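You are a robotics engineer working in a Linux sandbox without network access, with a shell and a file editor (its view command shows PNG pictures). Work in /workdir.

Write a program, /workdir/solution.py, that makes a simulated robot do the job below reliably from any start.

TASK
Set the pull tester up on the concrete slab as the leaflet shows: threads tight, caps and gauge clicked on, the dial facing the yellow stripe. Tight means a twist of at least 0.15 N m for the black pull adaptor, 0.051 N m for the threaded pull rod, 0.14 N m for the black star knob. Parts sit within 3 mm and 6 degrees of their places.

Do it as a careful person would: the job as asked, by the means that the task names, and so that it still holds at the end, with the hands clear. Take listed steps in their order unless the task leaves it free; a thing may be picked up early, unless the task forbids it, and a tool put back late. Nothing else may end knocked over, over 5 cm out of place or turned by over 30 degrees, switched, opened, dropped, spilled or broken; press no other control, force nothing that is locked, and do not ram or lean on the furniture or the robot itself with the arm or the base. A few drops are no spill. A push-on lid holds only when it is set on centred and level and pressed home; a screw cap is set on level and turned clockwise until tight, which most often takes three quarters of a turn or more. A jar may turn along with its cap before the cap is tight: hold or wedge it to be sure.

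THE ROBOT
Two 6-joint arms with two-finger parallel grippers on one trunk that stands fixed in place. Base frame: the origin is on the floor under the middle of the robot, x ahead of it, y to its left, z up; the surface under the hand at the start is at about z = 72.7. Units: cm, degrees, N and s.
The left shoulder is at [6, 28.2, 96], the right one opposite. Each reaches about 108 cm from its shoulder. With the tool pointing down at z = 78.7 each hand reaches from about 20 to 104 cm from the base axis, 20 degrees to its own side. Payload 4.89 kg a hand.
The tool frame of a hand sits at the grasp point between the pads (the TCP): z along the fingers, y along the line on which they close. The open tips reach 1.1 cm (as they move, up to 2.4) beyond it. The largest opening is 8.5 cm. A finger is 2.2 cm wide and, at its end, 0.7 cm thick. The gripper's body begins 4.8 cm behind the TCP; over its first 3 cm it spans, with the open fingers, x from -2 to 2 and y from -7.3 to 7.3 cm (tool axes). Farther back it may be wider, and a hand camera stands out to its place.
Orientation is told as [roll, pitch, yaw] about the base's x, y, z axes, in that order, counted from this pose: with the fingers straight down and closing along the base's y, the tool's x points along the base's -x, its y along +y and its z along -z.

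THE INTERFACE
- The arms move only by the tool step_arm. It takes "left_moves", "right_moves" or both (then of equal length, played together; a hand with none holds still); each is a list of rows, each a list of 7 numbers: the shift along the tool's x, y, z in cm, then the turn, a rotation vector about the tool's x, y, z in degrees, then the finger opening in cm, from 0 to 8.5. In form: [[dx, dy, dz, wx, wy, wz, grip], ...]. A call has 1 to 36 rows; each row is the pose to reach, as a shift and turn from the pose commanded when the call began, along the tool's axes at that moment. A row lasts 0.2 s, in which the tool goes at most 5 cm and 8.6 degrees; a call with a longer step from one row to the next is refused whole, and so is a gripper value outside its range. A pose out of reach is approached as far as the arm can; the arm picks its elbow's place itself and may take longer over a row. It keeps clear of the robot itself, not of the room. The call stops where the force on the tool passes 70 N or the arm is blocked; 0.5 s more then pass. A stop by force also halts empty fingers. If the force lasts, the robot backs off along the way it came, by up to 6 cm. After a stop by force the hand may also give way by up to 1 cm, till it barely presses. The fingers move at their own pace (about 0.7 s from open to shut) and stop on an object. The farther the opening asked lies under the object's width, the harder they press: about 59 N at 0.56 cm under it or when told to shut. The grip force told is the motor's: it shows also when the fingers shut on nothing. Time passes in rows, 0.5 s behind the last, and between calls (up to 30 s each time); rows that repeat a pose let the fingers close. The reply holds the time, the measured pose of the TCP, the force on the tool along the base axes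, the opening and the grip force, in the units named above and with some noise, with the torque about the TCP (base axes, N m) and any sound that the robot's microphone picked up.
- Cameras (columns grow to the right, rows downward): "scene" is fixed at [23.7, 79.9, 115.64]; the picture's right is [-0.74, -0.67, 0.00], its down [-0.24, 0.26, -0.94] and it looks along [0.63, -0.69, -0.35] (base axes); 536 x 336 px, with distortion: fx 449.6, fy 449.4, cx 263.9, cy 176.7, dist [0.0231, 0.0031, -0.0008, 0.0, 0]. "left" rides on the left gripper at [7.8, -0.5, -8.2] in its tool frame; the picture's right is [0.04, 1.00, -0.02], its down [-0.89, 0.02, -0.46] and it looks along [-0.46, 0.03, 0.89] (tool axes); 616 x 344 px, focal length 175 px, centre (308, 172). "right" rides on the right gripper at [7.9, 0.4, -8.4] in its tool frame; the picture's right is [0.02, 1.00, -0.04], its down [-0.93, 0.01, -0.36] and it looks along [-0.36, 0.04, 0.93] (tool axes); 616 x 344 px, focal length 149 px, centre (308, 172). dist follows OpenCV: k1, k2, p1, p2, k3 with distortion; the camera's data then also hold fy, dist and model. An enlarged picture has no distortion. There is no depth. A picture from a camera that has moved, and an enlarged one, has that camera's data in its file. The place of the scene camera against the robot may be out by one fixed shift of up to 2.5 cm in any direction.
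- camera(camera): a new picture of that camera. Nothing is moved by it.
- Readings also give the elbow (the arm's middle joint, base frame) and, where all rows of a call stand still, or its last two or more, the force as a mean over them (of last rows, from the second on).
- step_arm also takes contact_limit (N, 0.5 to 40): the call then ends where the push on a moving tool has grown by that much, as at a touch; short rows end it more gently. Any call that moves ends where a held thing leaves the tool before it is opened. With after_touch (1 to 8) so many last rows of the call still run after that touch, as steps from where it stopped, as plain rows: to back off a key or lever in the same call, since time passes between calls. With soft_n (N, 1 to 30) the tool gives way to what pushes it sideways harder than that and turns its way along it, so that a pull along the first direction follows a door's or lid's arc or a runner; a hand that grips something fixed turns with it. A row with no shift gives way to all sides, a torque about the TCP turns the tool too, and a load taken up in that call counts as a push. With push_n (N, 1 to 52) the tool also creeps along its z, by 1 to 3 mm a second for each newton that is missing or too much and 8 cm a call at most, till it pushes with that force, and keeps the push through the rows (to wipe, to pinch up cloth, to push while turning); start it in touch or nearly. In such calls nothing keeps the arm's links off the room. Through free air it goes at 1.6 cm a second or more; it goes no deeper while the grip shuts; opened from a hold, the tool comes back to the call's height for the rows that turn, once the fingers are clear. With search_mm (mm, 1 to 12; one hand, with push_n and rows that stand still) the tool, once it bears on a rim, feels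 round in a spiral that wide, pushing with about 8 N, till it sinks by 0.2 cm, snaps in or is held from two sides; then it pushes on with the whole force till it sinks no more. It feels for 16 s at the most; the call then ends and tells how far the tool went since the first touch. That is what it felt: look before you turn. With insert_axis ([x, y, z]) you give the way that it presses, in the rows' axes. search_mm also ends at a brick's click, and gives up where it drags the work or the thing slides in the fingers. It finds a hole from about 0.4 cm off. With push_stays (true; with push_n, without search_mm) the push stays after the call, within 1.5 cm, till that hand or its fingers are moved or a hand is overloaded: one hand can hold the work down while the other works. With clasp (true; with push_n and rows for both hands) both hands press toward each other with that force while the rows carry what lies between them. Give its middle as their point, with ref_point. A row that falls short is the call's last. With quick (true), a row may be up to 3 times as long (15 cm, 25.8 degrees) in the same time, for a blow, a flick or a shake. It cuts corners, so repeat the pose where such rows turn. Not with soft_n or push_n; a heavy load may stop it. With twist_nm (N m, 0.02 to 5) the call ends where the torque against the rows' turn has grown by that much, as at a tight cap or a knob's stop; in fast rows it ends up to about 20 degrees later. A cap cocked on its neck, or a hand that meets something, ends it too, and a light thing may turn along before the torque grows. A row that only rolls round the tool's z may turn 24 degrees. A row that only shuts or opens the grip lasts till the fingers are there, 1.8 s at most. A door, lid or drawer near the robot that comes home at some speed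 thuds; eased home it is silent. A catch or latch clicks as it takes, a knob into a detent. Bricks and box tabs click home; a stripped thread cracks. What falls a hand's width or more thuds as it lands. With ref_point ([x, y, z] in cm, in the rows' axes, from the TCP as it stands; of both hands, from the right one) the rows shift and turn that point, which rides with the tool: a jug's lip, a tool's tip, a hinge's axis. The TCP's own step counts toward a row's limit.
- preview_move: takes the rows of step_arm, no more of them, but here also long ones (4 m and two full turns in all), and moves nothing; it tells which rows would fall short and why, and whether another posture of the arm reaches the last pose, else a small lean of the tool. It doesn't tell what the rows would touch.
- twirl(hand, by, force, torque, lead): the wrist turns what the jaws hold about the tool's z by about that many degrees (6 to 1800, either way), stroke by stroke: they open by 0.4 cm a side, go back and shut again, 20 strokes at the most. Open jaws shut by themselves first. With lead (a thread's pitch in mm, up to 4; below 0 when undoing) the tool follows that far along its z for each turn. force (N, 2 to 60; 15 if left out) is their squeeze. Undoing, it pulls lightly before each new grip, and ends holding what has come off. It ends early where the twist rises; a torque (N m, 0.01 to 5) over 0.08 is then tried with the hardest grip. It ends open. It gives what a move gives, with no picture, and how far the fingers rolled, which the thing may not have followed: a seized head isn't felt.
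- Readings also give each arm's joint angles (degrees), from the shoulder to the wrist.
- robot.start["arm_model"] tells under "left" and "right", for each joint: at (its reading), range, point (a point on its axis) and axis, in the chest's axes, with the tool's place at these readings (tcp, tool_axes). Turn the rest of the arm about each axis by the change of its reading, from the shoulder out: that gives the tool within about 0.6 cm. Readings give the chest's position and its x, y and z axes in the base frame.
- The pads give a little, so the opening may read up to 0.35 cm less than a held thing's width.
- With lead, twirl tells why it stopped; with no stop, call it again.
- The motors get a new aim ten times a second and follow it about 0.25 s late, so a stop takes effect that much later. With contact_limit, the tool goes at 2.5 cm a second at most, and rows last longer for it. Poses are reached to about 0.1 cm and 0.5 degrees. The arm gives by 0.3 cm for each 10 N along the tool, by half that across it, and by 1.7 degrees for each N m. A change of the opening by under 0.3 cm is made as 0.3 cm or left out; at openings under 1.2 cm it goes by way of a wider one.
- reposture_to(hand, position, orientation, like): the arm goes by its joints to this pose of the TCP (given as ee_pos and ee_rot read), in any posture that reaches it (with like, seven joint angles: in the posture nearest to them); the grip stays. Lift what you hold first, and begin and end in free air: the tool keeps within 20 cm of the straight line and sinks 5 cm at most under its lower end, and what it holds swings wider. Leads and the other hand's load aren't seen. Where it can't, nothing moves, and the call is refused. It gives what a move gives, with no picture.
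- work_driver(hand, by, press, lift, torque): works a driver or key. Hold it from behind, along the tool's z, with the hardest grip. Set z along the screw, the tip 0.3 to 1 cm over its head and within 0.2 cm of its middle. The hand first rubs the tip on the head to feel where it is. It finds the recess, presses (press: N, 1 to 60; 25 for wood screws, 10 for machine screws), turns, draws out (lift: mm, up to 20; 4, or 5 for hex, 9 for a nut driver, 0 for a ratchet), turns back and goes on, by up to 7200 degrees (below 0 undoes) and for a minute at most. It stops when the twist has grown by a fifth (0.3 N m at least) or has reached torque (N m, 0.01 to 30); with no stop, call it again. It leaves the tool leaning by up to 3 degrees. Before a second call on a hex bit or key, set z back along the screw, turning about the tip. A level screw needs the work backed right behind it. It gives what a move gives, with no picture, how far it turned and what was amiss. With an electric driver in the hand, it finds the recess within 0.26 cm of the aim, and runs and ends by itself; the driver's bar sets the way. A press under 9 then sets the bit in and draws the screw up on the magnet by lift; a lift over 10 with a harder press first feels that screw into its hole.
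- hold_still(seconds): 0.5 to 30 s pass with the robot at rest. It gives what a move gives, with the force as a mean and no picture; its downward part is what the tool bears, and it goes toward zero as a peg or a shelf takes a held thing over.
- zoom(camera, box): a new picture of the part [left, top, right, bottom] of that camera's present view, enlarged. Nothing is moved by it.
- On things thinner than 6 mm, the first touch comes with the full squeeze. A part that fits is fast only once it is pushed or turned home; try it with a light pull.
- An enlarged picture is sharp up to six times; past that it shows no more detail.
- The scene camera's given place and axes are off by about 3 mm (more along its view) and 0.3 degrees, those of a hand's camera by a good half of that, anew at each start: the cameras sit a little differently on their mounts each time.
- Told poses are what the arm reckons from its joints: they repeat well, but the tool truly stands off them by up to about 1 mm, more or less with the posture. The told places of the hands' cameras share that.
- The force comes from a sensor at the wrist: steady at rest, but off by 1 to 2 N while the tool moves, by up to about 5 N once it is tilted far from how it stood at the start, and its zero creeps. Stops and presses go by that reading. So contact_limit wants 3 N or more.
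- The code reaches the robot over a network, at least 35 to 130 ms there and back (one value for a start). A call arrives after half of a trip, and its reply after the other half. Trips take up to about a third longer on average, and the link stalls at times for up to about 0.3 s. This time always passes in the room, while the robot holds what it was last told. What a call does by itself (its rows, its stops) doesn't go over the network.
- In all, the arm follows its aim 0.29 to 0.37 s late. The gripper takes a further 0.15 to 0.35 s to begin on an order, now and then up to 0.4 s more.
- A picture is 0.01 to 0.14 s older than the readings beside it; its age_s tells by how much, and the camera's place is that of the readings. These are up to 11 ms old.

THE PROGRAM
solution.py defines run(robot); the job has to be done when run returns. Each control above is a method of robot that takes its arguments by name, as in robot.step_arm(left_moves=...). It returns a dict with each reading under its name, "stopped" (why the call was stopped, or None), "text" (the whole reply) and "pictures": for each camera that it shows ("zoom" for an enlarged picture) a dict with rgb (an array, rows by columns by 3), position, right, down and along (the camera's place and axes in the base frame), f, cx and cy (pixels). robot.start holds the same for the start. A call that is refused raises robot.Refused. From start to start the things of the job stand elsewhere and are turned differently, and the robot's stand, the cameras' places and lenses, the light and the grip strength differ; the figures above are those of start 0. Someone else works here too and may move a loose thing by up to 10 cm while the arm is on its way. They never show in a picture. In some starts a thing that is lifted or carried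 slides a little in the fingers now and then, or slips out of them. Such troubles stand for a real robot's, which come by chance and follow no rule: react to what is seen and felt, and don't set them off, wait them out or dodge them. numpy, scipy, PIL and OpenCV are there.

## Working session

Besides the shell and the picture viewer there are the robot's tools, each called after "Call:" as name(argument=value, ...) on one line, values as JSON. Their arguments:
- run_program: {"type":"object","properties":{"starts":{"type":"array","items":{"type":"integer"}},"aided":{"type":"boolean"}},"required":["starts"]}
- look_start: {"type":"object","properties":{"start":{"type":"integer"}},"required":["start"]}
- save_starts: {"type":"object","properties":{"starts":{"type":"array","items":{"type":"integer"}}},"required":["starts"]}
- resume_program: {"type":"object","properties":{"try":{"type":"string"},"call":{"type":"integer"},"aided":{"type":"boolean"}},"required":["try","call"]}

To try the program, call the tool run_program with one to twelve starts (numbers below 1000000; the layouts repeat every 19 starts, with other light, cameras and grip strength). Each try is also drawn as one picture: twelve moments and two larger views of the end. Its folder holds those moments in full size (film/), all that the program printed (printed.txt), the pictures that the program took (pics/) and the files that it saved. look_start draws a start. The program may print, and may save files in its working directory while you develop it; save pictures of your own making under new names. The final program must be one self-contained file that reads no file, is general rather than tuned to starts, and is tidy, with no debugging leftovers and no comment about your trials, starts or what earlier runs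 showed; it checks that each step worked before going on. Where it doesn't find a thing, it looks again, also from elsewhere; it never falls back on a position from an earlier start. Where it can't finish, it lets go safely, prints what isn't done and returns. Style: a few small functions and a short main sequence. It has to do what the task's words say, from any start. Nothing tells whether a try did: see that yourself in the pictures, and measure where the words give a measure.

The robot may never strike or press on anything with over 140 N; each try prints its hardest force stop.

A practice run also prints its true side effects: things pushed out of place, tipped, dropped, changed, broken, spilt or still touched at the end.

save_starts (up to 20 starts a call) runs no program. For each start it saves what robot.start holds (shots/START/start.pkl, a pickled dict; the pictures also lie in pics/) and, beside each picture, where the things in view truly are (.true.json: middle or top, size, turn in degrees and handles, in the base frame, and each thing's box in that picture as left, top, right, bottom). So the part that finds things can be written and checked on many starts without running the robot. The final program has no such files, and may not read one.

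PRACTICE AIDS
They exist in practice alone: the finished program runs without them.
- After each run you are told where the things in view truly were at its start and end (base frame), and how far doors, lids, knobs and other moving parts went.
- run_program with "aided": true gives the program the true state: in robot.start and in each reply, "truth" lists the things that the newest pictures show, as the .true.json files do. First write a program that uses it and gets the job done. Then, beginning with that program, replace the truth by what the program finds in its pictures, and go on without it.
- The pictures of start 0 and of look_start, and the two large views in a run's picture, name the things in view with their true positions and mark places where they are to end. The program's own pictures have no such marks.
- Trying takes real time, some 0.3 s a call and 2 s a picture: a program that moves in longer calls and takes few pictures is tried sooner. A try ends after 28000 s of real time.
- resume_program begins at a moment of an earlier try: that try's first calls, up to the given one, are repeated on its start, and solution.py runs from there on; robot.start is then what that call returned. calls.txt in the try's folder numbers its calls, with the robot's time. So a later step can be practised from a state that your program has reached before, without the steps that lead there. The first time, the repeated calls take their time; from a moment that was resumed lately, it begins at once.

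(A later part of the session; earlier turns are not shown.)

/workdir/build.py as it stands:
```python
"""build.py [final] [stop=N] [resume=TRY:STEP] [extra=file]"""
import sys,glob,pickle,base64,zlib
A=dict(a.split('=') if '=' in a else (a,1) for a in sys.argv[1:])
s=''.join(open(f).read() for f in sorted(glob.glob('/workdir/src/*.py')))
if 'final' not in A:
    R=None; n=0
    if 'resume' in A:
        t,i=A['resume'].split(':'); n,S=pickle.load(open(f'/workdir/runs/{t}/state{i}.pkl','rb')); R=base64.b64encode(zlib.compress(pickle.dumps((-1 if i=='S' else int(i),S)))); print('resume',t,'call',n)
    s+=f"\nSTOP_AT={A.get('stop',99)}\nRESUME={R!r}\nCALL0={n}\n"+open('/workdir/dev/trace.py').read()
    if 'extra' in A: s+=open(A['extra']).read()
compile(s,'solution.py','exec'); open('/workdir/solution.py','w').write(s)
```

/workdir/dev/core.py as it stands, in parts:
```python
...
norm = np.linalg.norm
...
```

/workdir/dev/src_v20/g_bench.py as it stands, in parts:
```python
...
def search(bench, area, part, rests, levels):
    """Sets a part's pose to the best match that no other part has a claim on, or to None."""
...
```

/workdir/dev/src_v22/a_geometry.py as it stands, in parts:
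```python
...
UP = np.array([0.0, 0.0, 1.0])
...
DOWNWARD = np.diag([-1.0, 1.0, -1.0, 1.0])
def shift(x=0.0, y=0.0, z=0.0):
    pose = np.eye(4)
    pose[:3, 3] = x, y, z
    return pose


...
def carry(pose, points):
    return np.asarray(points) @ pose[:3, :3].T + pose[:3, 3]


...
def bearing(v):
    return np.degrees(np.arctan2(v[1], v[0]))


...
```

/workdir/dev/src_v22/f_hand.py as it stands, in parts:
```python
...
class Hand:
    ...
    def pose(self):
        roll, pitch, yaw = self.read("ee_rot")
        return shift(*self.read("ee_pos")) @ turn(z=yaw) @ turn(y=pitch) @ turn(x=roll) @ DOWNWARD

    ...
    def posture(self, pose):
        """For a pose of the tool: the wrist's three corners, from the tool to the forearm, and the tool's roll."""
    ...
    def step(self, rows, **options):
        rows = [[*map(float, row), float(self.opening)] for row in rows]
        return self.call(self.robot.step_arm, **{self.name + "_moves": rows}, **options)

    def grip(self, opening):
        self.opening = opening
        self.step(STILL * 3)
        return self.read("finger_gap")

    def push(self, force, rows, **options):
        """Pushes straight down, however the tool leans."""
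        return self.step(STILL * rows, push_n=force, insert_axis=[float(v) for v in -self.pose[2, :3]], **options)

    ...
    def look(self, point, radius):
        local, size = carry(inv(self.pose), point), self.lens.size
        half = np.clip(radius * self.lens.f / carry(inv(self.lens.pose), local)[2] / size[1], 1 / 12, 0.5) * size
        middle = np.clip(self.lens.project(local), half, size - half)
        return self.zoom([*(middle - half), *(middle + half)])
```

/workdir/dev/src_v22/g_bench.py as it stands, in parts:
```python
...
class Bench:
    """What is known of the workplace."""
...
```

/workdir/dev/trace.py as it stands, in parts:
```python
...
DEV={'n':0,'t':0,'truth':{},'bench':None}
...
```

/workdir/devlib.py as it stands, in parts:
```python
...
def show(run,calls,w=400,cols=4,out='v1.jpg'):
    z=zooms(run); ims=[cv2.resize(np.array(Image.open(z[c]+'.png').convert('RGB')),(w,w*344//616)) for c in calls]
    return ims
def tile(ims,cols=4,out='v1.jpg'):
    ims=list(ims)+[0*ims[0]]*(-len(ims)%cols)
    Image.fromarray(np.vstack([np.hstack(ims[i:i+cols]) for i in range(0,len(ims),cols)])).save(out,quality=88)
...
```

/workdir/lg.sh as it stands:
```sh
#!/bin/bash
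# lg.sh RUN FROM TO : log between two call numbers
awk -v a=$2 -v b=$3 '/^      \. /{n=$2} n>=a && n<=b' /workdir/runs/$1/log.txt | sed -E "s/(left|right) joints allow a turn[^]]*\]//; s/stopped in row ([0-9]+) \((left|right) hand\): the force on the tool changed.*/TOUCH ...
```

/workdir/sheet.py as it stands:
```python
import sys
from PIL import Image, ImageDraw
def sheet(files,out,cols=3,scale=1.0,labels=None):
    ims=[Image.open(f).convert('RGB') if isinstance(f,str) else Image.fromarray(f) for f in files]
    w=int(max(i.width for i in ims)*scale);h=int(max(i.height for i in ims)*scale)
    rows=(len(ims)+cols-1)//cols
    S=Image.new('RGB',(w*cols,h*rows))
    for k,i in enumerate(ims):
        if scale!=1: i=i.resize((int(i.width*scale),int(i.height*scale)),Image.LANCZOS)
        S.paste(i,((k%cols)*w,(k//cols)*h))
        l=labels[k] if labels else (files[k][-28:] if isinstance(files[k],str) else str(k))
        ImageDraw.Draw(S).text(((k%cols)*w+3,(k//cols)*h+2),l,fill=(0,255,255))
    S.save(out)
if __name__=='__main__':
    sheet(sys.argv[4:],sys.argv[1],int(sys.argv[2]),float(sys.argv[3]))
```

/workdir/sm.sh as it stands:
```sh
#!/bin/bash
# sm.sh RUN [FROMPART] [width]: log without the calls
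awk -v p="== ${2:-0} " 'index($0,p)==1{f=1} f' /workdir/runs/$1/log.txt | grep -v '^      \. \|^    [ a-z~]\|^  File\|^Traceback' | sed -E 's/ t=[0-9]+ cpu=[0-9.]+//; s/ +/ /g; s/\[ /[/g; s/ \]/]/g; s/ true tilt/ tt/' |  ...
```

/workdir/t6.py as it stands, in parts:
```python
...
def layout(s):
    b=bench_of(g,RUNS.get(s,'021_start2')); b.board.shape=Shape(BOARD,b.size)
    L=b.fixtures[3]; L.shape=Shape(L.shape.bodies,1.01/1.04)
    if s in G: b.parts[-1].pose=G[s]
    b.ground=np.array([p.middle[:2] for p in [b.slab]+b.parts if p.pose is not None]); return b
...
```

```bash
cd /workdir && ./sm.sh 022_start2 6 160 | head -50; grep -n "force on the tool passed\|70 N\|blocked" runs/022_start2/log.txt | cut -c1-260 | head
```

```text
== 6 cap call 357 t=750.8
 plan_seating [357] cap right grasp [-0. 0. 2.52] pick [47.54 -24.54 75.42] yaw 4.5 tilt 0.0 put [64.28 17.31 91.11] yaw 69.9 tilt 0.0
 follow_slab [362] right q 0.64 moved [0.04 0.01] 0.15 err [(([0. , -0.11]), (0.1))]
 inspect [365] cap q [0.66 0.66 0.53] [47.54 -24.51 72.9] yaw -0.1 tilt 0.0 err [-0.06 -0.01 -0.09] tt 0
 sight_load [373] cap q [0.82 0.65 0.79] SLID [0.01 -0.03 0.06] [0.02 -0.23 0.] err [-0.03 0.01 -0.21] tt 0
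 lower [375] True off [0.06 -0.01 0.07]
 follow_slab [381] right q 0.58 moved [0.03 -0.02] 0.01 err [(([0.03, -0.14]), (0.1))]
 follow_slab [399] right q 0.60 moved [0.01 0.01] -0.12 err [(([0.04, -0.12]), (-0.0))]
 confirm [400] cap q 0.70 off [0.01 0.03 0.09] yaw 0.9 tilt 0.0 err [-0.02 -0.1 -0.] tt 0 ['', 'heard: snap']
== 7 cap call 400 t=809.4
 plan_seating [400] cap left grasp [-0. 0. 2.52] pick [57.12 -16.47 76.39] yaw -39.6 tilt 0.0 put [70.52 4.05 91.11] yaw -20.0 tilt 0.0
 follow_slab [405] left q 0.64 moved [-0.04 -0.01] -0.06 err [(([0. , -0.13]), (-0.1))]
 inspect [408] cap q [0.63 0.64 0.47] [57.03 -16.47 73.88] yaw -165.0 tilt 0.0 err [-0.17 0.03 -0.11] tt 0
 sight_load [416] cap q [0.75 0.36 0.47] SLID [-0.28 -0.02 -0.34] [-0.01 -25.74 -0.] err [0.17 -0.11 -1.17] tt 1
 lower [418] True off [-0.08 0.01 0.52]
 follow_slab [424] left q 0.54 moved [-0.01 0.03] 0.16 err [(([-0.01, -0.1]), (0.1))]
The cap: it didn't click.
 follow_slab [455] left q 0.26 moved [0.07 -0.07] 0.08 err [(([-0.04, -0.08]), (0.2))]
 follow_slab [458] left q 0.61 moved [-0.01 -0.05] 0.08 err [(([-0.05, -0.13]), (0.2))]
 follow_slab [461] left q 0.51 moved [0.03 -0.] 0.13 err [(([-0.02, -0.13]), (0.4))]
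The cap: it didn't click.
 follow_slab [493] left q 0.27 moved [-0.02 0.06] -0.22 err [(([-0.04, -0.07]), (0.2))]
 follow_slab [496] left q 0.62 moved [0. -0.04] 0.04 err [(([-0.03, -0.11]), (0.2))]
 follow_slab [499] left q 0.50 moved [-0. 0.] 0.18 err [(([-0.04, -0.11]), (0.4))]
The cap: it didn't click.
 follow_slab [530] left q 0.27 moved [0. 0.02] -0.23 err [(([-0.04, -0.09]), (0.2))]
 follow_slab [533] left q 0.60 moved [-0.01 -0.02] 0.07 err [(([-0.05, -0.11]), (0.2))]
 follow_slab [536] left q 0.48 moved [0.05 -0.] 0.18 err [(([0. , -0.11]), (0.4))]
The cap: it didn't click.
 follow_slab [568] left q 0.27 moved [-0.04 0.05] -0.22 err [(([-0.04, -0.06]), (0.2))]
 follow_slab [571] left q 0.61 moved [0.03 -0.04] 0.08 err [(([-0.01, -0.1]), (0.3))]
 follow_slab [574] left q 0.51 moved [-0.01 -0.] 0.15 err [(([-0.02, -0.1]), (0.4))]
The cap: it didn't click.
 follow_slab [607] left q 0.27 moved [-0.01 0.02] -0.23 err [(([-0.03, -0.09]), (0.2))]
 follow_slab [610] left q 0.62 moved [0.01 -0.03] 0.06 err [(([-0.02, -0.11]), (0.2))]
 follow_slab [613] left q 0.50 moved [-0. 0.] 0.14 err [(([-0.02, -0.11]), (0.4))]
The cap: it didn't click.
 follow_slab [645] left q 0.27 moved [-0.01 0.03] -0.18 err [(([-0.03, -0.08]), (0.2))]
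 follow_slab [648] left q 0.62 moved [0. -0.04] 0.03 err [(([-0.03, -0.11]), (0.2))]
 follow_slab [651] left q 0.48 moved [-0.01 0.02] 0.17 err [(([-0.04, -0.09]), (0.4))]
The cap: it didn't click.
 follow_slab [682] left q 0.27 moved [0. 0.02] -0.19 err [(([-0.04, -0.07]), (0.2))]
 follow_slab [685] left q 0.63 moved [-0.01 -0.02] 0.03 err [(([-0.04, -0.09]), (0.2))]
 follow_slab [688] left q 0.53 moved [0.01 0.02] 0.24 err [(([-0.03, -0.07]), (0.5))]
 follow_slab [709] left q 0.48 moved [0.07 -0.06] 0.00 err [(([-0.07, -0.13]), (0.5))]
 confirm [710] cap q 0.70 off [0. 0.01 0.14] yaw 0.6 tilt 0.0 err [-0.12 -0.02 0.05] tt 0 ['heard: snap', '']
== 8 load cell call 710 t=1177.2
 plan_seating [710] load cell left grasp [0.21 0. 2.92] pick [74.96 30.13 75.82] yaw -40.4 tilt 10.0 put [67.34 10.48 91.52] yaw -154.5 tilt 10.0
 inspect [714] load cell q [0.73 0.73 0.68] [74.77 30.23 72.9] yaw -40.5 tilt 0.0 err [-0.14 -0.06 -0.1] tt 0
 sight_load [722] load cell q [0.63 0.44 0.62] SLID [0.01 -0.05 0.04] [-0.04 0.74 -0.13] err [-0.05 -0. -0.12] tt 0
689:      . 706 1174.3 l  [70.56, 4.01, 92.88] [0.1, 0.0, -64.2] F [-0.6, -0.8, 3.2] T -0.01 g 0.0 42.8 left joints allow a turn about the tool's z of: [130.0, -220.0] heard: snap stops so far: 1, the hardest at 127 N stopped in row 1 (left hand): the force on
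```

```bash
cd /workdir && ./lg.sh 022_start2 408 443 200; echo; ./lg.sh 022_start2 688 708 330;  python3 -c "
from devlib import *
tile(show('022_start2',[408,412,416,424,458,710],w=500),3)"
```

```text
409 825.9 l  [57.14,-16.5,79.23] [0.0,-0.1,-40.1] F [0.5,-0.5,0.6] T 0.01 g 3.96 0.0 
410 828.4 l {'contact_limit': 6} [57.15,-16.5,76.41] [0.0,-0.1,-40.1] F [0.5,-0.4,0.7] T -0.01 g 3.96 0.1 
411 830.4 l  [57.16,-16.5,76.42] [0.0,-0.1,-40.1] F [0.8,-0.5,1.1] T -0.02 g 2.36 52.7 
413 832.1 l  [56.97,-16.46,79.17] [0.0,-0.1,-40.1] F [0.9,-0.3,-0.4] T -0.01 g 2.36 52.9 
414 833.9 l  [57.03,-16.49,94.3] [0.0,-0.1,-40.1] F [1.0,-0.4,-0.1] T -0.03 g 2.32 52.2 
415 836.0 l  [70.52,4.06,94.32] [0.2,-0.1,-19.8] F [0.4,-1.0,0.1] T -0.01 g 2.32 52.2 
  sight_load [416 t=836 cpu=0.2] cap q [0.75 0.36 0.47] SLID [-0.28 -0.02 -0.34] [ -0.01 -25.74  -0.  ] err [ 0.17 -0.11 -1.17] true tilt 1
417 837.9 l  [70.81,3.96,92.23] [0.0,25.6,-19.8] F [-0.1,-2.8,0.9] T -0.17 g 2.32 52.8 
418 840.1 l {'contact_limit': 3.5} [70.79,3.93,91.27] [0.0,25.6,-19.8] F [-0.6,-2.3,1.6] T -0.15 g 2.32 52.5  TOUCH
  lower [418 t=840 cpu=0.0] True off [-0.08  0.01  0.52]
419 841.8 l  [70.79,3.93,91.28] [0.0,25.6,-19.8] F [-0.3,-2.5,0.7] T -0.15 g 3.96 0.0 
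420 843.3 l  [70.77,3.94,94.48] [0.0,25.6,-19.8] F [-0.3,-2.4,0.6] T -0.16 g 3.96 0.0 
421 844.4 l  [70.78,3.92,96.74] [0.0,25.6,-19.8] F [-0.3,-2.8,0.1] T -0.18 g 3.96 0.0 
422 847.1 l  [70.51,4.03,96.85] [0.1,-0.1,-65.5] F [0.5,-0.4,0.2] T -0.01 g 0.0 42.7 
423 848.3 l  [70.48,4.03,94.78] [0.1,0.0,-65.5] F [0.5,0.1,0.6] T 0.0 g 0.0 42.8 
  follow_slab [424 t=848 cpu=0.2] left q 0.54 moved [-0.01  0.03] 0.16 err [(([-0.01,-0.1 ]),(0.1))]
425 849.6 l  [70.49,4.04,94.78] [-0.4,0.0,-65.0] F [0.9,0.0,0.4] T 0.0 g 0.0 42.3 
426 850.9 l  [70.49,4.03,94.78] [-0.4,0.0,-65.0] F [0.7,-0.3,0.3] T 0.0 g 0.0 42.2 
427 853.3 l {'contact_limit': 4} [70.53,4.14,93.59] [0.0,0.0,-65.0] F [0.1,0.0,1.6] T -0.01 g 0.0 42.9  TOUCH
428 854.2 l  [70.5,4.14,93.57] [0.1,0.0,-65.0] F [-0.8,0.1,4.2] T 0.0 g 0.0 43.0 
429 855.1 l  [70.41,4.17,93.54] [0.1,0.0,-65.0] F [-2.5,2.0,9.3] T 0.01 g 0.0 42.1 
430 856.1 l  [70.46,4.16,93.52] [0.1,0.0,-65.0] F [-3.3,2.5,10.5] T 0.02 g 0.0 42.3 
431 857.0 l  [70.45,4.15,93.51] [0.2,0.0,-65.0] F [-3.2,3.5,14.9] T 0.02 g 0.0 42.7 
432 857.9 l  [70.44,4.15,93.5] [0.3,0.0,-65.0] F [-3.6,4.1,18.9] T 0.01 g 0.0 43.2 
433 858.8 l  [70.44,4.15,93.49] [0.4,-0.1,-64.9] F [-4.4,4.3,22.6] T 0.02 g 0.0 42.3 
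434 859.7 l  [70.44,4.15,93.49] [0.5,-0.1,-64.9] F [-5.3,4.8,26.3] T 0.03 g 0.0 43.8 
435 860.6 l  [70.44,4.16,93.46] [0.5,-0.2,-64.9] F [-5.8,5.0,30.2] T 0.03 g 0.0 43.1 
436 861.6 l  [70.44,4.16,93.45] [0.6,-0.2,-64.9] F [-6.6,5.9,34.0] T 0.04 g 0.0 43.1 
437 862.5 l  [70.44,4.16,93.45] [0.6,-0.2,-64.9] F [-7.5,5.9,37.7] T 0.03 g 0.0 42.1 
438 863.4 l  [70.44,4.16,93.44] [0.7,-0.3,-64.9] F [-8.3,6.4,41.3] T 0.04 g 0.0 42.7 
439 864.3 l  [70.47,4.14,93.44] [0.8,-0.4,-64.9] F [-8.8,6.4,45.0] T 0.06 g 0.0 42.5 
440 865.2 l  [70.46,4.15,93.43] [0.8,-0.6,-64.9] F [-9.3,5.2,48.3] T 0.06 g 0.0 42.9 
441 866.1 l  [70.47,4.16,93.43] [0.9,-0.6,-64.9] F [-9.9,5.4,52.3] T 0.08 g 0.0 43.1 
442 867.1 l  [70.49,4.16,93.43] [1.0,-0.7,-64.8] F [-10.0,5.7,55.9] T 0.08 g 0.0 42.7 
443 868.2 l  [70.51,4.13,94.53] [0.1,0.0,-65.0] F [0.8,-0.2,-0.2] T -0.03 g 0.0 42.7 

689 1156.5 l  [70.62,4.09,94.78] [0.0,0.0,-64.7] F [0.9,-0.6,0.0] T 0.0 g 0.0 29.1 
690 1157.8 l  [70.62,4.08,94.78] [0.0,0.0,-64.7] F [1.0,-0.9,-0.2] T -0.01 g 0.0 29.0 
691 1160.3 l {'contact_limit': 4} [70.61,4.07,93.42] [0.0,0.0,-64.2] F [0.1,-0.5,1.0] T 0.01 g 0.0 29.1  TOUCH
692 1161.3 l  [70.6,4.06,93.41] [0.1,0.0,-64.2] F [-0.1,-0.3,4.0] T 0.0 g 0.0 43.0 
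693 1162.2 l  [70.59,4.06,93.4] [0.1,0.0,-64.2] F [-0.7,-0.3,8.0] T 0.0 g 0.0 42.7 
694 1163.1 l  [70.58,4.05,93.39] [0.1,-0.1,-64.3] F [-1.2,0.3,12.0] T -0.01 g 0.0 42.6 
695 1164.0 l  [70.58,4.04,93.38] [0.2,-0.1,-64.3] F [-1.6,0.5,15.8] T 0.0 g 0.0 42.9 
696 1164.9 l  [70.58,4.03,93.37] [0.2,-0.1,-64.2] F [-2.3,1.1,19.8] T 0.0 g 0.0 42.6 
697 1165.8 l  [70.58,4.03,93.37] [0.2,-0.2,-64.2] F [-2.4,1.0,21.6] T 0.01 g 0.0 42.6 
698 1166.8 l  [70.58,4.0,93.36] [0.3,-0.2,-64.2] F [-3.0,1.3,25.5] T 0.02 g 0.0 43.1 
699 1167.7 l  [70.6,3.98,93.36] [0.4,-0.2,-64.2] F [-3.5,1.6,29.4] T 0.02 g 0.0 42.8 
700 1168.6 l  [70.61,3.97,93.35] [0.4,-0.3,-64.2] F [-4.3,2.2,33.1] T 0.03 g 0.0 42.5 
701 1169.5 l  [70.62,3.98,93.34] [0.4,-0.3,-64.2] F [-5.3,3.0,36.8] T 0.04 g 0.0 42.3 
702 1170.4 l  [70.63,3.99,93.34] [0.5,-0.3,-64.2] F [-5.8,3.3,40.7] T 0.04 g 0.0 43.0 
703 1171.3 l  [70.65,4.02,93.33] [0.5,-0.4,-64.2] F [-6.6,3.9,44.5] T 0.04 g 0.0 42.7 
704 1172.3 l  [70.66,4.03,93.32] [0.6,-0.4,-64.2] F [-7.6,4.4,48.5] T 0.04 g 0.0 42.8 
705 1173.2 l  [70.67,4.05,93.31] [0.6,-0.4,-64.1] F [-8.5,4.6,52.1] T 0.06 g 0.0 42.8 
706 1174.3 l  [70.56,4.01,92.88] [0.1,0.0,-64.2] F [-0.6,-0.8,3.2] T -0.01 g 0.0 42.8  heard: snap stops so far: 1,the hardest at 127 N stopped in row 1 (left hand): the force on the tool passed its limit at 127 N (the readings are from
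707 1175.4 l  [70.64,4.0,96.8] [0.2,-0.1,-64.2] F [0.7,-0.4,-0.7] T -0.03 g 0.0 28.0  stops so far: 1,the hardest at 127 N
708 1177.2 l  [70.62,4.01,95.3] [0.2,-0.1,-64.7] F [0.9,-0.7,0.2] T -0.01 g 7.04 0.0  stops so far: 1,the hardest at 127 N
  follow_slab [709 t=1177 cpu=0.2] left q 0.48 moved [ 0.07 -0.06] 0.00 err [(([-0.07,-0.13]),(0.5))]
  confirm [710 t=1177 cpu=0.2] cap q 0.70 off [0.   0.01 0.14] yaw 0.6 tilt 0.0 err [-0.12 -0.02  0.05] true tilt 0 ['heard: snap','']
== 8 load cell call 710 t=1177.2
  plan_seating [710 t=1177 cpu=0.1] load cell left grasp [0.21 0.   2.92] pick [74.96 30.13 75.82] yaw -40.4 tilt 10.0 put [67.34 10.48 91.52] yaw -154.5 tilt 10.0
```

View /workdir/v1.jpg

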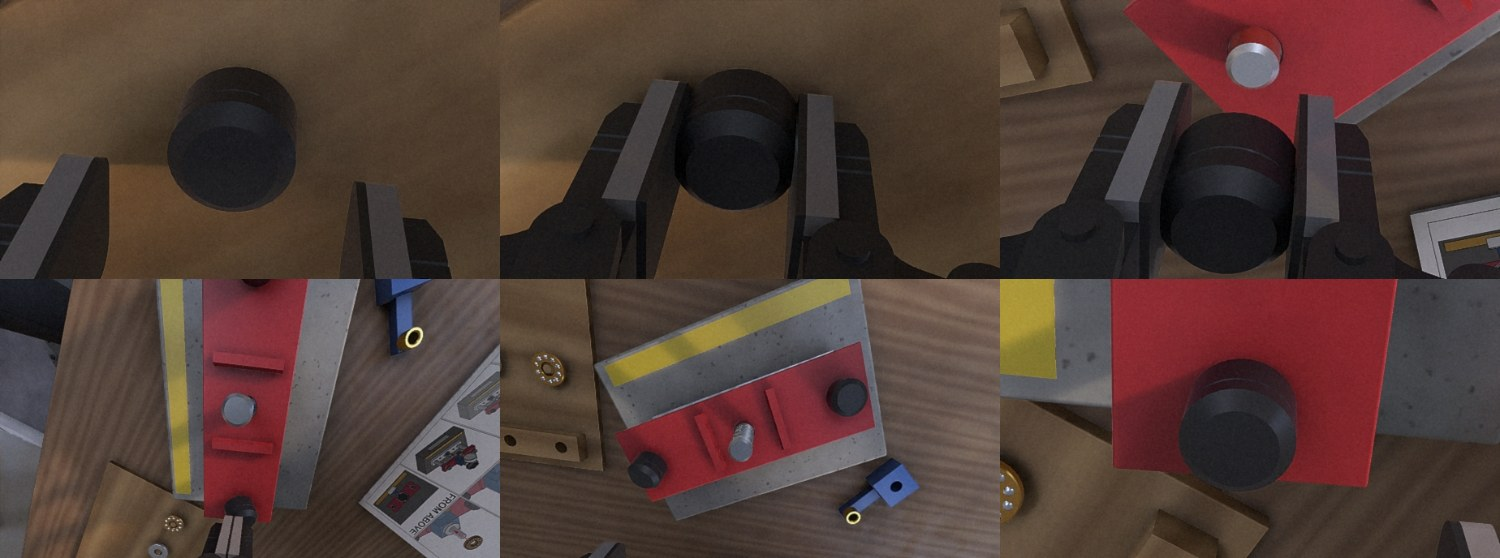

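```bash
cd /workdir && cat > t14.py <<'E'
import glob,re
for f in sorted(glob.glob('runs/0[12]*/log.txt')):
    part=None; prev=''; out=[]
    for l in open(f):
        if l.startswith('== '): part=l.split()[2]
        if l.startswith('      . '):
            if 'heard' in l and part in('cap','gauge'):
                F=re.search(r'F \[([^\]]*)\]',prev).group(1).split(',')[2]; F2=re.search(r'F \[([^\]]*)\]',l).group(1).split(',')[2]
                out.append(f"{part}:{F.strip()}>{F2.strip()}{'(cl)' if 'contact_limit' in l else '(s)' if 'search' in l else ''}{'' if 'snap' in l else l[l.index('heard'):][:15]}")
            prev=l
    if out: print(f.split('/')[1],*out)
E
python3 t14.py; grep -h "SLID" runs/02[02]*/log.txt runs/01[6-9]*/log.txt | sed -E 's/ t=[0-9]+ cpu=[0-9.]+//; s/ +/ /g' | awk '{print}' | python3 -c "
import sys,re
import numpy as np
for l in sys.stdin:
    m=re.search(r'SLID \[([^\]]*)\] \[([^\]]*)\]',l)
    if m and (abs(np.array(m.group(1).split(),float)).max()>0.15 or abs(np.array(m.group(2).split(),float)).max()>3): print(l.strip()[:170])
"; grep -h "^  tighten" runs/022*/log.txt | sed -E 's/.*\] (True|False)/\1/' | tr '\n' ' '
```

```text
019_start1 cap:37.8>52.7 cap:37.1>51.9 gauge:37.4>50.5
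020_start14 cap:27.8>29.2 cap:30.0>32.1 gauge:4.0>6.8
020_start15 cap:6.9>-1.4(cl) cap:18.9>21.2
020_start18 cap:27.7>30.9 cap:19.5>21.8 gauge:-0.4>0.9heard: thud

020_start3 cap:0.4>-0.1(cl) cap:-0.1>1.8(s) gauge:22.7>26.4
020_start4 cap:26.2>28.0 cap:36.9>41.3 gauge:33.3>36.5
020_start5 cap:17.1>19.5 cap:16.5>17.7
021_start1 cap:-0.9>-1.0heard: thud INJ cap:-0.1>0.0heard: thud INJ gauge:-1.9>-0.3heard: thud INJ
021_start10 cap:-1.0>-0.6heard: thud INJ cap:0.0>0.5heard: thud INJ
021_start13 cap:0.0>0.7heard: thud INJ cap:0.7>0.3heard: thud INJ
021_start16 cap:-0.5>0.4heard: thud INJ cap:-0.4>-0.4heard: thud INJ gauge:0.3>-0.3heard: thud INJ
021_start2 cap:-0.8>-0.7heard: thud INJ cap:-1.2>-0.8heard: thud INJ
021_start3 cap:-0.3>0.2heard: thud INJ cap:-0.3>0.0heard: thud INJ gauge:0.2>1.0heard: thud INJ
021_start4 cap:-0.8>-0.6heard: thud INJ
021_start6 cap:-1.1>-0.1heard: thud INJ
021_start7 cap:0.3>-0.6heard: thud INJ cap:-0.1>-0.2heard: thud INJ
022_start0 cap:25.0>26.5
022_start10 cap:12.6>14.8 cap:2.2>1.3(s) gauge:12.1>14.6
022_start11 cap:19.5>19.8 cap:13.4>16.4 gauge:19.2>20.8
022_start13 cap:0.6>0.6heard: thud sto cap:23.4>25.0 cap:15.6>16.9 gauge:36.1>38.8
022_start2 cap:36.5>39.2 cap:52.1>3.2 gauge:0.5>-1.5(cl)
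022_start5 cap:17.7>19.6 cap:16.3>18.2 gauge:0.0>1.3(s)
022_start6 cap:28.9>30.4 cap:20.0>21.9 gauge:36.8>40.5
022_start7 cap:7.3>9.8 cap:11.4>13.5 gauge:36.9>41.2
022_start9 cap:42.9>44.7
slide_in_hand [476] load cell q [0.74 0.66 0.38] SLID [-0.03 0.02 0.44] [-0.02 -4.27 0.14] err [ 0.07 -0.01 -0.1 ] true tilt 4
slide_in_hand [390] bridge q [0.57 0.55 0.26] SLID [-0.02 0. 0.31] [-0.03 4.81 -0.02] err [ 0.07 -0.07 0.04] true tilt 5
slide_in_hand [515] load cell q [0.69 0.47 0.21] SLID [-0.12 0. -0.15] [ 0.05 7.75 -0.02] err [-2.86 0.1 0.4 ] true tilt 3
slide_in_hand [523] load cell q [0.21 0.38 0.17] SLID [-0.29 0. -0.34] [-0. 6.18 -0.01] err [-2.79 0.15 0.06] true tilt 1
slide_in_hand [528] load cell q [0.17 0.38 0.17] SLID [-0.29 0. -0.41] [0.03 6.08 0.02] err [-2.87 0.19 0.18] true tilt 3
sight_load [129] cap q [0.86 0.71 0.86] SLID [ 0.04 0.02 -0.16] [-0.01 -2.53 -0.01] err [ 0.04 -0.01 0.08] true tilt 0
sight_load [241] pull rod q [0.56 0.41 0.64] SLID [-0. -0.02 1.69] [-0.11 -0.32 0.01] err [ 0.01 0.05 -0.1 ] true tilt 0
sight_load [776] gauge q [0.65 0.63 0.63] SLID [0.03 0.01 0.16] [-0.04 -1.45 0.05] err [-0.08 -0.03 -0.07] true tilt 0
sight_load [416] cap q [0.75 0.36 0.47] SLID [-0.28 -0.02 -0.34] [ -0.01 -25.74 -0. ] err [ 0.17 -0.11 -1.17] true tilt 1
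sight_load [131] foot plate q [0.81 0.16 0.84] SLID [-0.03 -0.01 0.43] [-0. -0.07 -0.16] err [-0.01 0.02 0.01] true tilt 0
sight_load [341] leg q [0.74 0.44 0.73] SLID [0. 0.03 0.19] [ 0.38 1.64 -0.01] err [-0.09 -0.03 -0.04] true tilt 1
sight_load [362] leg q [0.72 0.29 0.7 ] SLID [ 0.02 -0. 1.8 ] [-0.02 1.07 0. ] err [-0.09 -0.12 -0.03] true tilt 1
True [-0.22 -0.11  0.05] True [ 0.   -0.03  0.05] True [-0.08 -0.04  0.03] True [ 0.   -0.03  0.04] True [ 0.01 -0.03  0.03] True [-0.01 -0.05  0.06] True [-0.01 -0.08  0.06] True [-0.07  0.02  0.03] True [-0.02  0.02  0.05] True [-0.12  0.01  0.08] True [-0.05 -0.11  0.02] True [-0.03  0.04  0.07] True [ 0.02 -0.05  0.04] True [ 0.04  0.03 -0.02] True [ 0.   -0.02  0.06] True [0.02 0.02 0.05] True [-0.03 -0.06 -0.09] True [0.   0.07 0.06] True [-0.05  0.05  0.04] True [-0.05  0.11  0.01] True [-0.05 -0.03  0.04] True [-0.05 -0.02 -0.06] True [-0.08 -0.02 -0.04] True [0.1  0.01 0.03] True [ 0.08 -0.1  -0.05] 
```

```bash
cd /workdir && ./sm.sh 022_start12 1 200 | head -24; cat runs/022_start12/printed.txt | tail -5 | cut -c1-600; ls runs/022_start12
```

```text
== 1 adaptor call 130 t=198.2
 plan_seating [130] adaptor right grasp [-0. 0. 4.01] pick [42.42 -47.15 76.34] yaw -0.6 tilt 0.0 put [46.2 1.43 82.69] yaw 27.4 tilt 0.0
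 follow_slab [135] right q 0.56 moved [0. -0.07] -0.33 err [(([0.01, -0.03]), (0.0))]
 inspect [139] adaptor q [0.71 0.74 0.41] [42.45 -47.22 72.33] yaw 63.1 tilt 0.0 err [-0.05 -0.02 0.02] tt 0
The adaptor: it slipped out of the fingers.
 follow_slab [159] left q 0.34 moved [0.03 0.07] 0.50 err [(([0.04, 0.03]), (0.5))]
 matches [173] adaptor px5 q 0.44 [45.07 -49.8 73.7] yaw -136.7 tilt 97.7 err [0.03 -0.04 -0.13] tt 98
 matches [182] adaptor px9 q 0.46 [45.07 -49.81 73.69] yaw -136.9 tilt 97.1 err [0.03 -0.05 -0.12] tt 98
 seek [182] adaptor [45.07 -49.81 73.69] yaw -136.9 tilt 97.1 err [0.03 -0.05 -0.12] tt 98
 plan_seating [182] adaptor None
 plan_relay [182] adaptor right grasp [0.69 -0.4 0.62] pick [45.44 -50.42 74.41] yaw 121.3 tilt 57.9 put [27.2 -8. 75.08] yaw -0.0 tilt 25.0
 inspect [186] adaptor q [0.62 0.64 0.35] [45.1 -49.8 73.69] yaw -137.1 tilt 97.1 err [0.06 -0.05 -0.12] tt 98
The adaptor: the fingers didn't close on it.
 follow_slab [205] left q 0.35 moved [0.02 -0.02] -0.01 err [(([0.06, 0.01]), (0.5))]
 matches [219] adaptor px5 q 0.44 [45.1 -49.8 73.71] yaw 17.7 tilt 96.8 err [0.04 -0.06 -0.09] tt 98
 matches [230] adaptor px9 q 0.47 [45.12 -49.78 73.79] yaw 15.7 tilt 97.9 err [0.05 -0.03 -0.04] tt 98
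 seek [230] adaptor [45.12 -49.78 73.79] yaw 15.7 tilt 97.9 err [0.05 -0.03 -0.04] tt 98
 plan_seating [230] adaptor None
 plan_relay [230] adaptor right grasp [0.69 0.4 0.62] pick [45.46 -50.42 74.49] yaw 117.4 tilt 57.1 put [27.2 -8. 75.08] yaw -0.0 tilt 25.0
 inspect [234] adaptor q [0.6 0.62 0.33] [45.13 -49.76 73.79] yaw 15.6 tilt 97.9 err [0.06 -0.02 -0.04] tt 98
The adaptor: the fingers didn't close on it.
 follow_slab [253] left q 0.35 moved [-0.01 0.] 0.01 err [(([0.05, 0.02]), (0.5))]
 matches [266] adaptor px5 q 0.43 [45.16 -49.78 73.65] yaw 17.1 tilt 96.9 err [-0.01 -0.04 -0.15] tt 98
 matches [274] adaptor px9 q 0.47 [45.16 -49.78 73.75] yaw -138.7 tilt 97.1 err [-0.02 -0.05 -0.06] tt 98
calls.txt
film
film.png
log.txt
pics
printed.txt
solution.py
state0.pkl
state1.pkl
stateS.pkl
truth.pkl
```

```bash
cd /workdir && grep -n -B7 "^  tighten" runs/022_start6/log.txt | sed -E "s/(left|right) joints allow a turn[^]]*\]//; s/, /,/g; s/ +/ /g" | cut -c1-260; ./lg.sh 020_start15 505 516 170
```

```text
177- . 194 380.6 r [66.15,4.54,84.06] [0.2,-0.1,97.5] F [0.3,0.4,-0.1] T -0.01 g 3.08 0.1 
178- . 195 381.8 r [66.15,4.54,84.06] [0.2,-0.1,97.4] F [0.4,0.4,-0.1] T -0.01 g 3.08 0.1 
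179- . 196 383.8 r [66.11,4.55,84.06] [0.2,0.0,97.5] F [-4.0,-0.2,0.6] T 0.0 g 2.04 22.8 
180- . 197 390.7 r {'twist_nm': 0.14} [66.14,4.45,83.98] [0.2,0.1,-47.0] F [-0.5,-0.3,-0.2] T -0.14 g 2.04 22.8 stopped in row 30 (right hand): the torque grew by the amount asked; the commanded pose is now the m
181- . 198 392.3 r [66.14,4.45,83.98] [0.2,0.1,-46.5] F [-0.2,0.3,-0.3] T 0.01 g 2.69 0.1 
182- . 199 394.4 r [66.14,4.45,83.98] [0.2,0.0,-46.5] F [0.1,0.2,-0.2] T 0.01 g 2.04 81.6 
183- . 200 402.8 r {'twist_nm': 0.32} [66.13,4.44,83.98] [0.1,0.0,-55.5] F [0.5,0.1,0.3] T 0.06 g 2.04 81.3 stopped in row 34 (right hand): the torque grew by the amount asked; the commanded pose is now the m
184: tighten [200 t=403 cpu=0.0] True [0. 0.07 0.06]
--
266- . 280 620.4 r [66.15,4.5,94.2] [0.0,0.1,105.5] F [0.2,0.3,0.2] T 0.0 g 2.16 0.0 
267- . 281 621.6 r [66.22,4.55,94.21] [0.0,0.2,105.3] F [0.3,0.3,0.3] T -0.01 g 2.16 0.1 
268- . 282 623.4 r [66.14,4.54,94.23] [0.3,-0.1,105.3] F [-3.3,0.1,0.5] T -0.02 g 1.24 26.8 
269- . 283 625.7 r {'twist_nm': 0.06} [66.14,4.52,94.22] [0.4,-0.1,87.7] F [-0.5,-0.3,-0.2] T -0.07 g 1.24 27.4 stopped in row 5 (right hand): the torque grew by the amount asked; the commanded pose is now the me
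270- . 284 627.5 r [66.13,4.52,94.22] [0.4,-0.1,87.7] F [0.6,0.5,-0.2] T 0.0 g 1.89 0.1 
271- . 285 629.3 r [66.13,4.52,94.22] [0.3,-0.1,87.8] F [-0.1,0.3,-0.1] T 0.04 g 1.24 81.3 
272- . 286 631.4 r {'twist_nm': 0.09} [66.12,4.53,94.22] [0.2,-0.1,86.6] F [0.3,0.3,-0.2] T 0.04 g 1.24 81.4 stopped in row 8 (right hand): the torque grew by the amount asked; the commanded pose is now the me
273: tighten [286 t=631 cpu=0.0] True [-0.05 0.05 0.04]
--
601- . 594 1236.1 r [66.15,4.53,97.08] [-0.2,-0.4,39.9] F [0.2,0.3,0.4] T 0.01 g 5.08 78.3 
602- . 595 1244.1 r {'twist_nm': 0.31} [66.15,4.53,97.08] [-0.2,-0.4,30.0] F [0.7,0.6,0.2] T 0.19 g 5.08 78.4 
603- . 596 1251.7 r {'twist_nm': 0.13} [66.15,4.52,97.08] [-0.2,-0.4,20.2] F [0.5,-0.1,0.3] T 0.2 g 5.08 78.7 
604- . 597 1259.3 r {'twist_nm': 0.12} [66.15,4.51,97.08] [-0.2,-0.4,10.3] F [0.3,0.1,0.0] T 0.24 g 5.08 78.4 
605- . 598 1267.7 r {'twist_nm': 0.08} [66.15,4.5,97.07] [-0.1,-0.4,0.5] F [0.6,-0.2,0.2] T 0.28 g 5.08 78.3 
606- . 599 1276.0 r {'twist_nm': 0.08} [66.15,4.5,97.07] [-0.1,-0.4,-9.3] F [0.6,0.1,0.1] T 0.32 g 5.08 78.2 
607- . 600 1285.3 r {'twist_nm': 0.08} [66.15,4.49,97.07] [-0.1,-0.4,-16.6] F [1.0,0.6,-0.2] T 0.01 g 5.08 78.2 stopped in row 26 (right hand): the torque grew by the amount asked; the commanded pose is now the m
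608: tighten [600 t=1285 cpu=0.1] True [-0.05 0.11 0.01]
506 960.9 l  [64.83,22.08,86.05] [-0.5,50.2,-0.5] F [-1.2,0.9,0.2] T 0.16 g 5.8 0.1 
507 965.6 l {'contact_limit': 6} [64.83,21.98,78.12] [-0.5,50.2,-0.5] F [-1.4,0.9,0.4] T 0.17 g 5.8 0.1 
508 967.5 l {'contact_limit': 6} [64.85,22.01,76.16] [-0.5,50.2,-0.5] F [-1.0,0.9,1.1] T 0.16 g 5.8 0.0 
509 969.2 l  [64.85,22.01,76.17] [-0.5,50.2,-0.4] F [-0.7,0.8,1.1] T 0.18 g 4.16 48.5 
511 973.3 l  [64.87,21.95,86.05] [-0.1,50.4,-0.1] F [-1.3,0.7,-3.8] T 0.12 g 4.16 48.4 
512 975.0 l  [64.88,21.86,101.2] [-0.1,50.5,-0.1] F [-0.6,-0.1,-4.1] T 0.06 g 4.16 48.1 
513 978.5 l  [73.98,-3.41,101.13] [0.0,-40.0,-2.8] F [-0.7,-1.0,-4.0] T 0.07 g 4.16 48.4 
514 979.6 l  [74.0,-3.44,99.19] [0.0,-40.0,-2.7] F [0.0,-0.7,-4.0] T 0.05 g 4.16 48.7 
  slide_in_hand [515 t=980 cpu=0.2] load cell q [0.69 0.47 0.21] SLID [-0.12  0.   -0.15] [ 0.05  7.75 -0.02] err [-2.86  0.1   0.4 ] true tilt 3
516 981.2 l  [73.85,-3.36,97.47] [0.3,-47.8,-3.0] F [-1.1,-1.5,-3.3] T 0.14 g 4.16 48.3 
```

```bash
cd /workdir && ./lg.sh 022_start12 139 146 200;  ./lg.sh 022_start12 186 191 170; ./lg.sh 022_start12 235 238 170; python3 -c "
from devlib import *
tile(show('022_start12',[182,186,234],w=500),3)"
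```

```text
140 215.7 r  [42.46,-47.21,79.2] [0.0,0.1,3.1] F [-0.1,0.7,0.4] T -0.01 g 3.6 0.0 
141 218.2 r {'contact_limit': 6} [42.47,-47.18,76.36] [0.0,0.1,3.1] F [0.2,0.6,0.5] T 0.0 g 3.6 0.0 
142 220.2 r  [42.47,-47.18,76.36] [0.0,0.1,3.1] F [0.1,0.6,0.5] T 0.0 g 2.03 95.0 
144 222.1 r  [42.5,-47.31,79.22] [0.0,0.1,3.1] F [-0.2,0.4,-0.9] T 0.0 g 2.03 94.9 
145 223.3 r  [42.35,-47.28,86.28] [0.0,0.1,3.1] F [0.2,0.6,-0.3] T 0.0 g 0.0 46.9  stopped in row 3 (right hand): the held thing left the tool
The adaptor: it slipped out of the fingers.
146 225.0 r  [42.36,-47.29,86.28] [0.0,0.1,3.1] F [0.3,0.5,-0.2] T 0.0 g 1.59 0.4 
187 293.2 r  [45.52,-50.39,78.59] [0.8,57.9,121.6] F [-1.2,-0.9,-0.6] T 0.11 g 3.89 0.1 
188 296.3 r {'contact_limit': 6} [45.47,-50.44,74.47] [0.7,57.9,121.5] F [-1.1,-1.4,0.8] T 0.04 g 3.89 0.0 
189 298.2 r  [45.47,-50.37,74.52] [0.4,57.9,121.3] F [0.2,0.3,5.1] T 0.07 g 2.81 94.8 
The adaptor: the fingers didn't close on it.
190 300.4 r  [45.47,-50.37,74.52] [0.6,57.9,121.4] F [-1.1,-0.8,-0.4] T 0.1 g 4.44 0.0 
191 301.8 r  [45.47,-50.44,78.39] [0.6,57.9,121.5] F [-1.0,-0.9,-1.4] T 0.08 g 4.47 0.3 
235 380.5 r  [45.56,-50.4,78.69] [-2.7,57.2,117.3] F [-0.9,-1.2,-0.6] T 0.1 g 3.8 0.0 
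236 383.6 r {'contact_limit': 6} [45.51,-50.4,74.52] [-2.6,57.2,117.3] F [-0.6,-1.3,0.6] T 0.08 g 3.83 0.7 
237 385.7 r  [45.49,-50.39,74.56] [-2.5,57.3,117.3] F [-0.9,-1.3,1.1] T 0.06 g 2.81 95.1 
The adaptor: the fingers didn't close on it.
238 387.4 r  [45.48,-50.37,74.48] [-2.5,57.3,117.4] F [-0.7,-0.8,0.1] T 0.04 g 4.47 0.0 
```

View /workdir/v1.jpg

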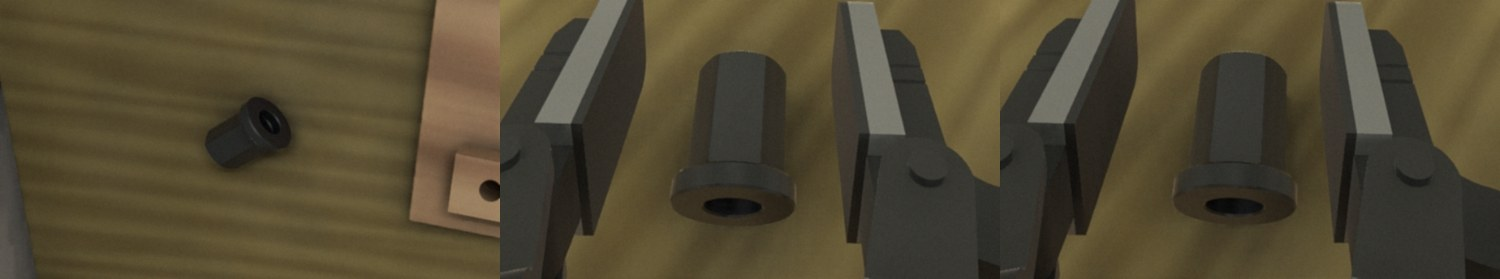

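```bash
cd /workdir
cat > t15.py <<'E'
from t6 import *
for s in range(19):
    b=layout(s); out=[]
    for i in (1,2,6,7,12,13):
        p=b.parts[i]; top=carry(b.slab.pose@p.seat,p.shape.points[:,2].max()*UP)
        d=[]
        for h in b.hands:
            T=shift(*top+(3.0 if i in(1,2,12) else 4.4)*UP+(1.3*UP if i in (1,2,12) else 0))@DOWNWARD
            d.append(norm(h.posture(T)[0][2]-h.base))
        out.append(f"{p.name[:4]} {d[0]:.1f}/{d[1]:.1f}")
    print(s,b.slab.pose[:3,3].round(0),round(bearing(b.slab.pose[:3,0])),*out)
E
python3 t15.py
```

```text
0 [85.  8. 79.] -84 adap 76.2/84.1 pull 79.2/86.8 cap 75.0/88.9 cap 81.4/82.8 star 79.9/87.4 gaug 75.2/82.6
1 [58. -8. 78.] -61 adap 62.5/52.1 pull 65.7/55.8 cap 58.5/55.1 cap 70.4/54.2 star 66.4/56.7 gaug 65.6/52.1
2 [67. 11. 79.] -65 adap 59.6/71.4 pull 63.7/74.9 cap 56.7/75.7 cap 67.6/71.9 star 64.6/75.7 gaug 61.9/70.4
3 [59.  8. 78.] -55 adap 53.5/63.5 pull 57.0/66.5 cap 50.1/66.4 cap 61.3/64.7 star 57.8/67.2 gaug 56.7/62.4
4 [65.  6. 80.] -79 adap 60.0/66.5 pull 64.0/70.1 cap 58.0/72.1 cap 67.1/65.7 star 64.8/70.9 gaug 61.4/66.4
5 [69.  9. 79.] -112 adap 61.6/71.6 pull 64.8/74.4 cap 63.2/78.7 cap 64.3/68.0 star 65.4/75.0 gaug 60.8/73.0
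6 [66.  5. 80.] -84 adap 61.6/66.7 pull 65.7/70.5 cap 60.0/72.8 cap 68.5/65.6 star 66.6/71.3 gaug 62.8/67.0
7 [63.  7. 78.] -75 adap 57.5/65.9 pull 61.3/69.2 cap 55.3/71.0 cap 64.6/65.2 star 62.1/69.9 gaug 59.0/65.4
8 [72.  0. 79.] -126 adap 68.3/68.3 pull 71.3/71.3 cap 70.7/76.0 cap 70.0/64.2 star 72.0/72.0 gaug 67.0/70.7
9 [84.  6. 79.] -76 adap 76.5/82.2 pull 79.7/85.2 cap 74.1/86.3 cap 83.0/82.1 star 80.4/85.8 gaug 76.3/80.4
10 [73. 15. 80.] -73 adap 63.3/79.2 pull 67.0/82.2 cap 61.5/83.9 cap 69.9/78.5 star 67.8/82.9 gaug 64.1/78.0
11 [44.  9. 78.] -99 adap 40.3/54.1 pull 45.0/57.6 cap 40.3/61.7 cap 46.5/50.9 star 45.9/58.4 gaug 42.8/56.9
12 [46.  1. 79.] -93 adap 47.8/49.9 pull 52.6/54.5 cap 46.5/57.9 cap 55.4/47.7 star 53.7/55.5 gaug 50.6/52.9
13 [76.  7. 80.] -92 adap 69.1/76.4 pull 72.7/79.7 cap 68.7/82.7 cap 74.4/74.3 star 73.5/80.4 gaug 68.8/76.2
14 [62. -9. 80.] -92 adap 66.4/55.9 pull 70.1/60.2 cap 64.4/62.2 cap 73.2/55.2 star 70.9/61.1 gaug 67.2/57.2
15 [75. -4. 79.] -93 adap 73.2/69.6 pull 76.4/73.0 cap 71.9/75.4 cap 78.8/68.2 star 77.1/73.7 gaug 72.6/69.4
16 [66. 10. 80.] -66 adap 58.7/70.0 pull 62.5/73.2 cap 56.1/74.0 cap 66.1/70.4 star 63.3/73.9 gaug 60.8/69.1
17 [62. 11. 78.] -132 adap 54.4/67.7 pull 57.8/70.5 cap 58.1/75.5 cap 55.2/63.3 star 58.5/71.1 gaug 54.1/71.4
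18 [60.  5. 80.] -49 adap 56.3/62.5 pull 59.8/65.7 cap 52.7/64.7 cap 64.2/64.7 star 60.6/66.4 gaug 60.1/61.8
```

```bash
cd /workdir && cat > t14.py <<'E'
import glob,re
import numpy as np
for f in sorted(glob.glob('runs/019*/log.txt')+glob.glob('runs/02[02]*/log.txt')):
    part=None; out=[]; zs=[]
    for l in open(f):
        if l.startswith('== '): part=l.split()[2]; zs=[]; out+=['|',part] if part in('cap','gauge') else []
        if part not in('cap','gauge'): continue
        if l.startswith('  lower'): out.append('low'+l.split('off')[1].strip(' []\n').split()[-1])
        if l.startswith('      . '):
            z=float(re.search(r'\[[-\d.]+, [-\d.]+, ([-\d.]+)\]',l).group(1))
            if "search" in l: out.append('S')
            if "'contact_limit': 4}" in l: zs=[z]
            if 'snap' in l and zs: out.append(f"travel{zs[0]-z:.2f}")
        if l.startswith('  confirm') and 'off' in l: out.append('end'+re.search(r'off \[([^\]]*)\]',l).group(1).split()[-1])
    if out: print(f.split('/')[1],*out)
E
python3 t14.py
cat > dev/rub.py <<'E'

def _run(robot):
    b=Bench(robot); h=b.hands[0]; h.opening=0
    h.push(8,3,search_mm=3)
    h.push(8,3,search_mm=5)
    h.step([[0,0,-2.5,0,0,0]]*2); h.grip(6)
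    h.look(h.pose[:3,3]-6*UP,3)
    print(DEV['truth'].get('cap'))
E
python3 build.py resume=022_start2:7 extra=dev/rub.py
```

```text
019_start1 | cap low0.27 travel0.15 end0.07 | cap low0.15 travel0.16 end0.15 | gauge S low0.13 travel0.20 end-0.06
020_start14 | cap low0.14 travel0.13 end0.07 | cap low0.15 travel0.16 end0.09 | gauge low0.03 travel0.13 end0.03
020_start15 | cap S low0.04 end0.23 | cap low0.15 travel0.16 end-0.02
020_start18 | cap low0.15 travel0.14 end0.06 | cap low0.16 travel0.12 end0.03 | gauge low-0.61 low-0.6 low-0.66
020_start3 | cap low0.2 travel0.00 end0.18 | cap S low0.01 end0.2 | gauge low0.12 travel0.18 end-0.06
020_start4 | cap low0.17 travel0.16 end0.13 | cap low0.19 travel0.13 end0.11 | gauge low0.05 travel0.18 end-0.06
020_start5 | cap low0.15 travel0.15 end0.06 | cap S low0.2 travel0.15 end0.04 | gauge low0.06 low0.11 low0.16 low0.23 low0.31 low0.02 low0.07 low0.12 low0.18 low0.23 low0.29 low0.04 low0.06 low0.11 low0.14 low0.15
022_start0 | cap low0.15 travel0.14 end0.1 | cap S low0.35
022_start10 | cap low0.19 travel0.11 end0.13 | cap S low0.02 end-0. | gauge low0.1 S low0.13 travel0.15 end-0.01
022_start11 | cap low0.21 travel0.14 end0.15 | cap low0.18 travel0.15 end0.07 | gauge low0.07 S low0.11 travel0.17 end-0.
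022_start13 | cap low0.16 S low0.29 travel0.13 end-0.02 | cap low0.16 travel0.13 end0.03 | gauge low0.04 travel0.18 end-0.1
022_start2 | cap low0.07 travel0.16 end0.09 | cap low0.52 travel0.54 end0.14 | gauge low0.02 low-0.07
022_start5 | cap S low0.21 travel0.13 end-0.03 | cap low0.21 travel0.13 end-0.04 | gauge low0.02 S low-0.09
022_start6 | cap S low0.16 travel0.14 end0.14 | cap S low0.21 travel0.13 end-0.1 | gauge low0.06 low0.06 travel0.16 end0.02
022_start7 | cap low0.13 travel0.13 end0.07 | cap S low0.1 travel0.15 end-0.07 | gauge low0.01 S low0.1 travel0.17 end-0.1
022_start9 | cap S low0.21 travel0.18 end0.1 | cap low0.22
resume 022_start2 call 400
```

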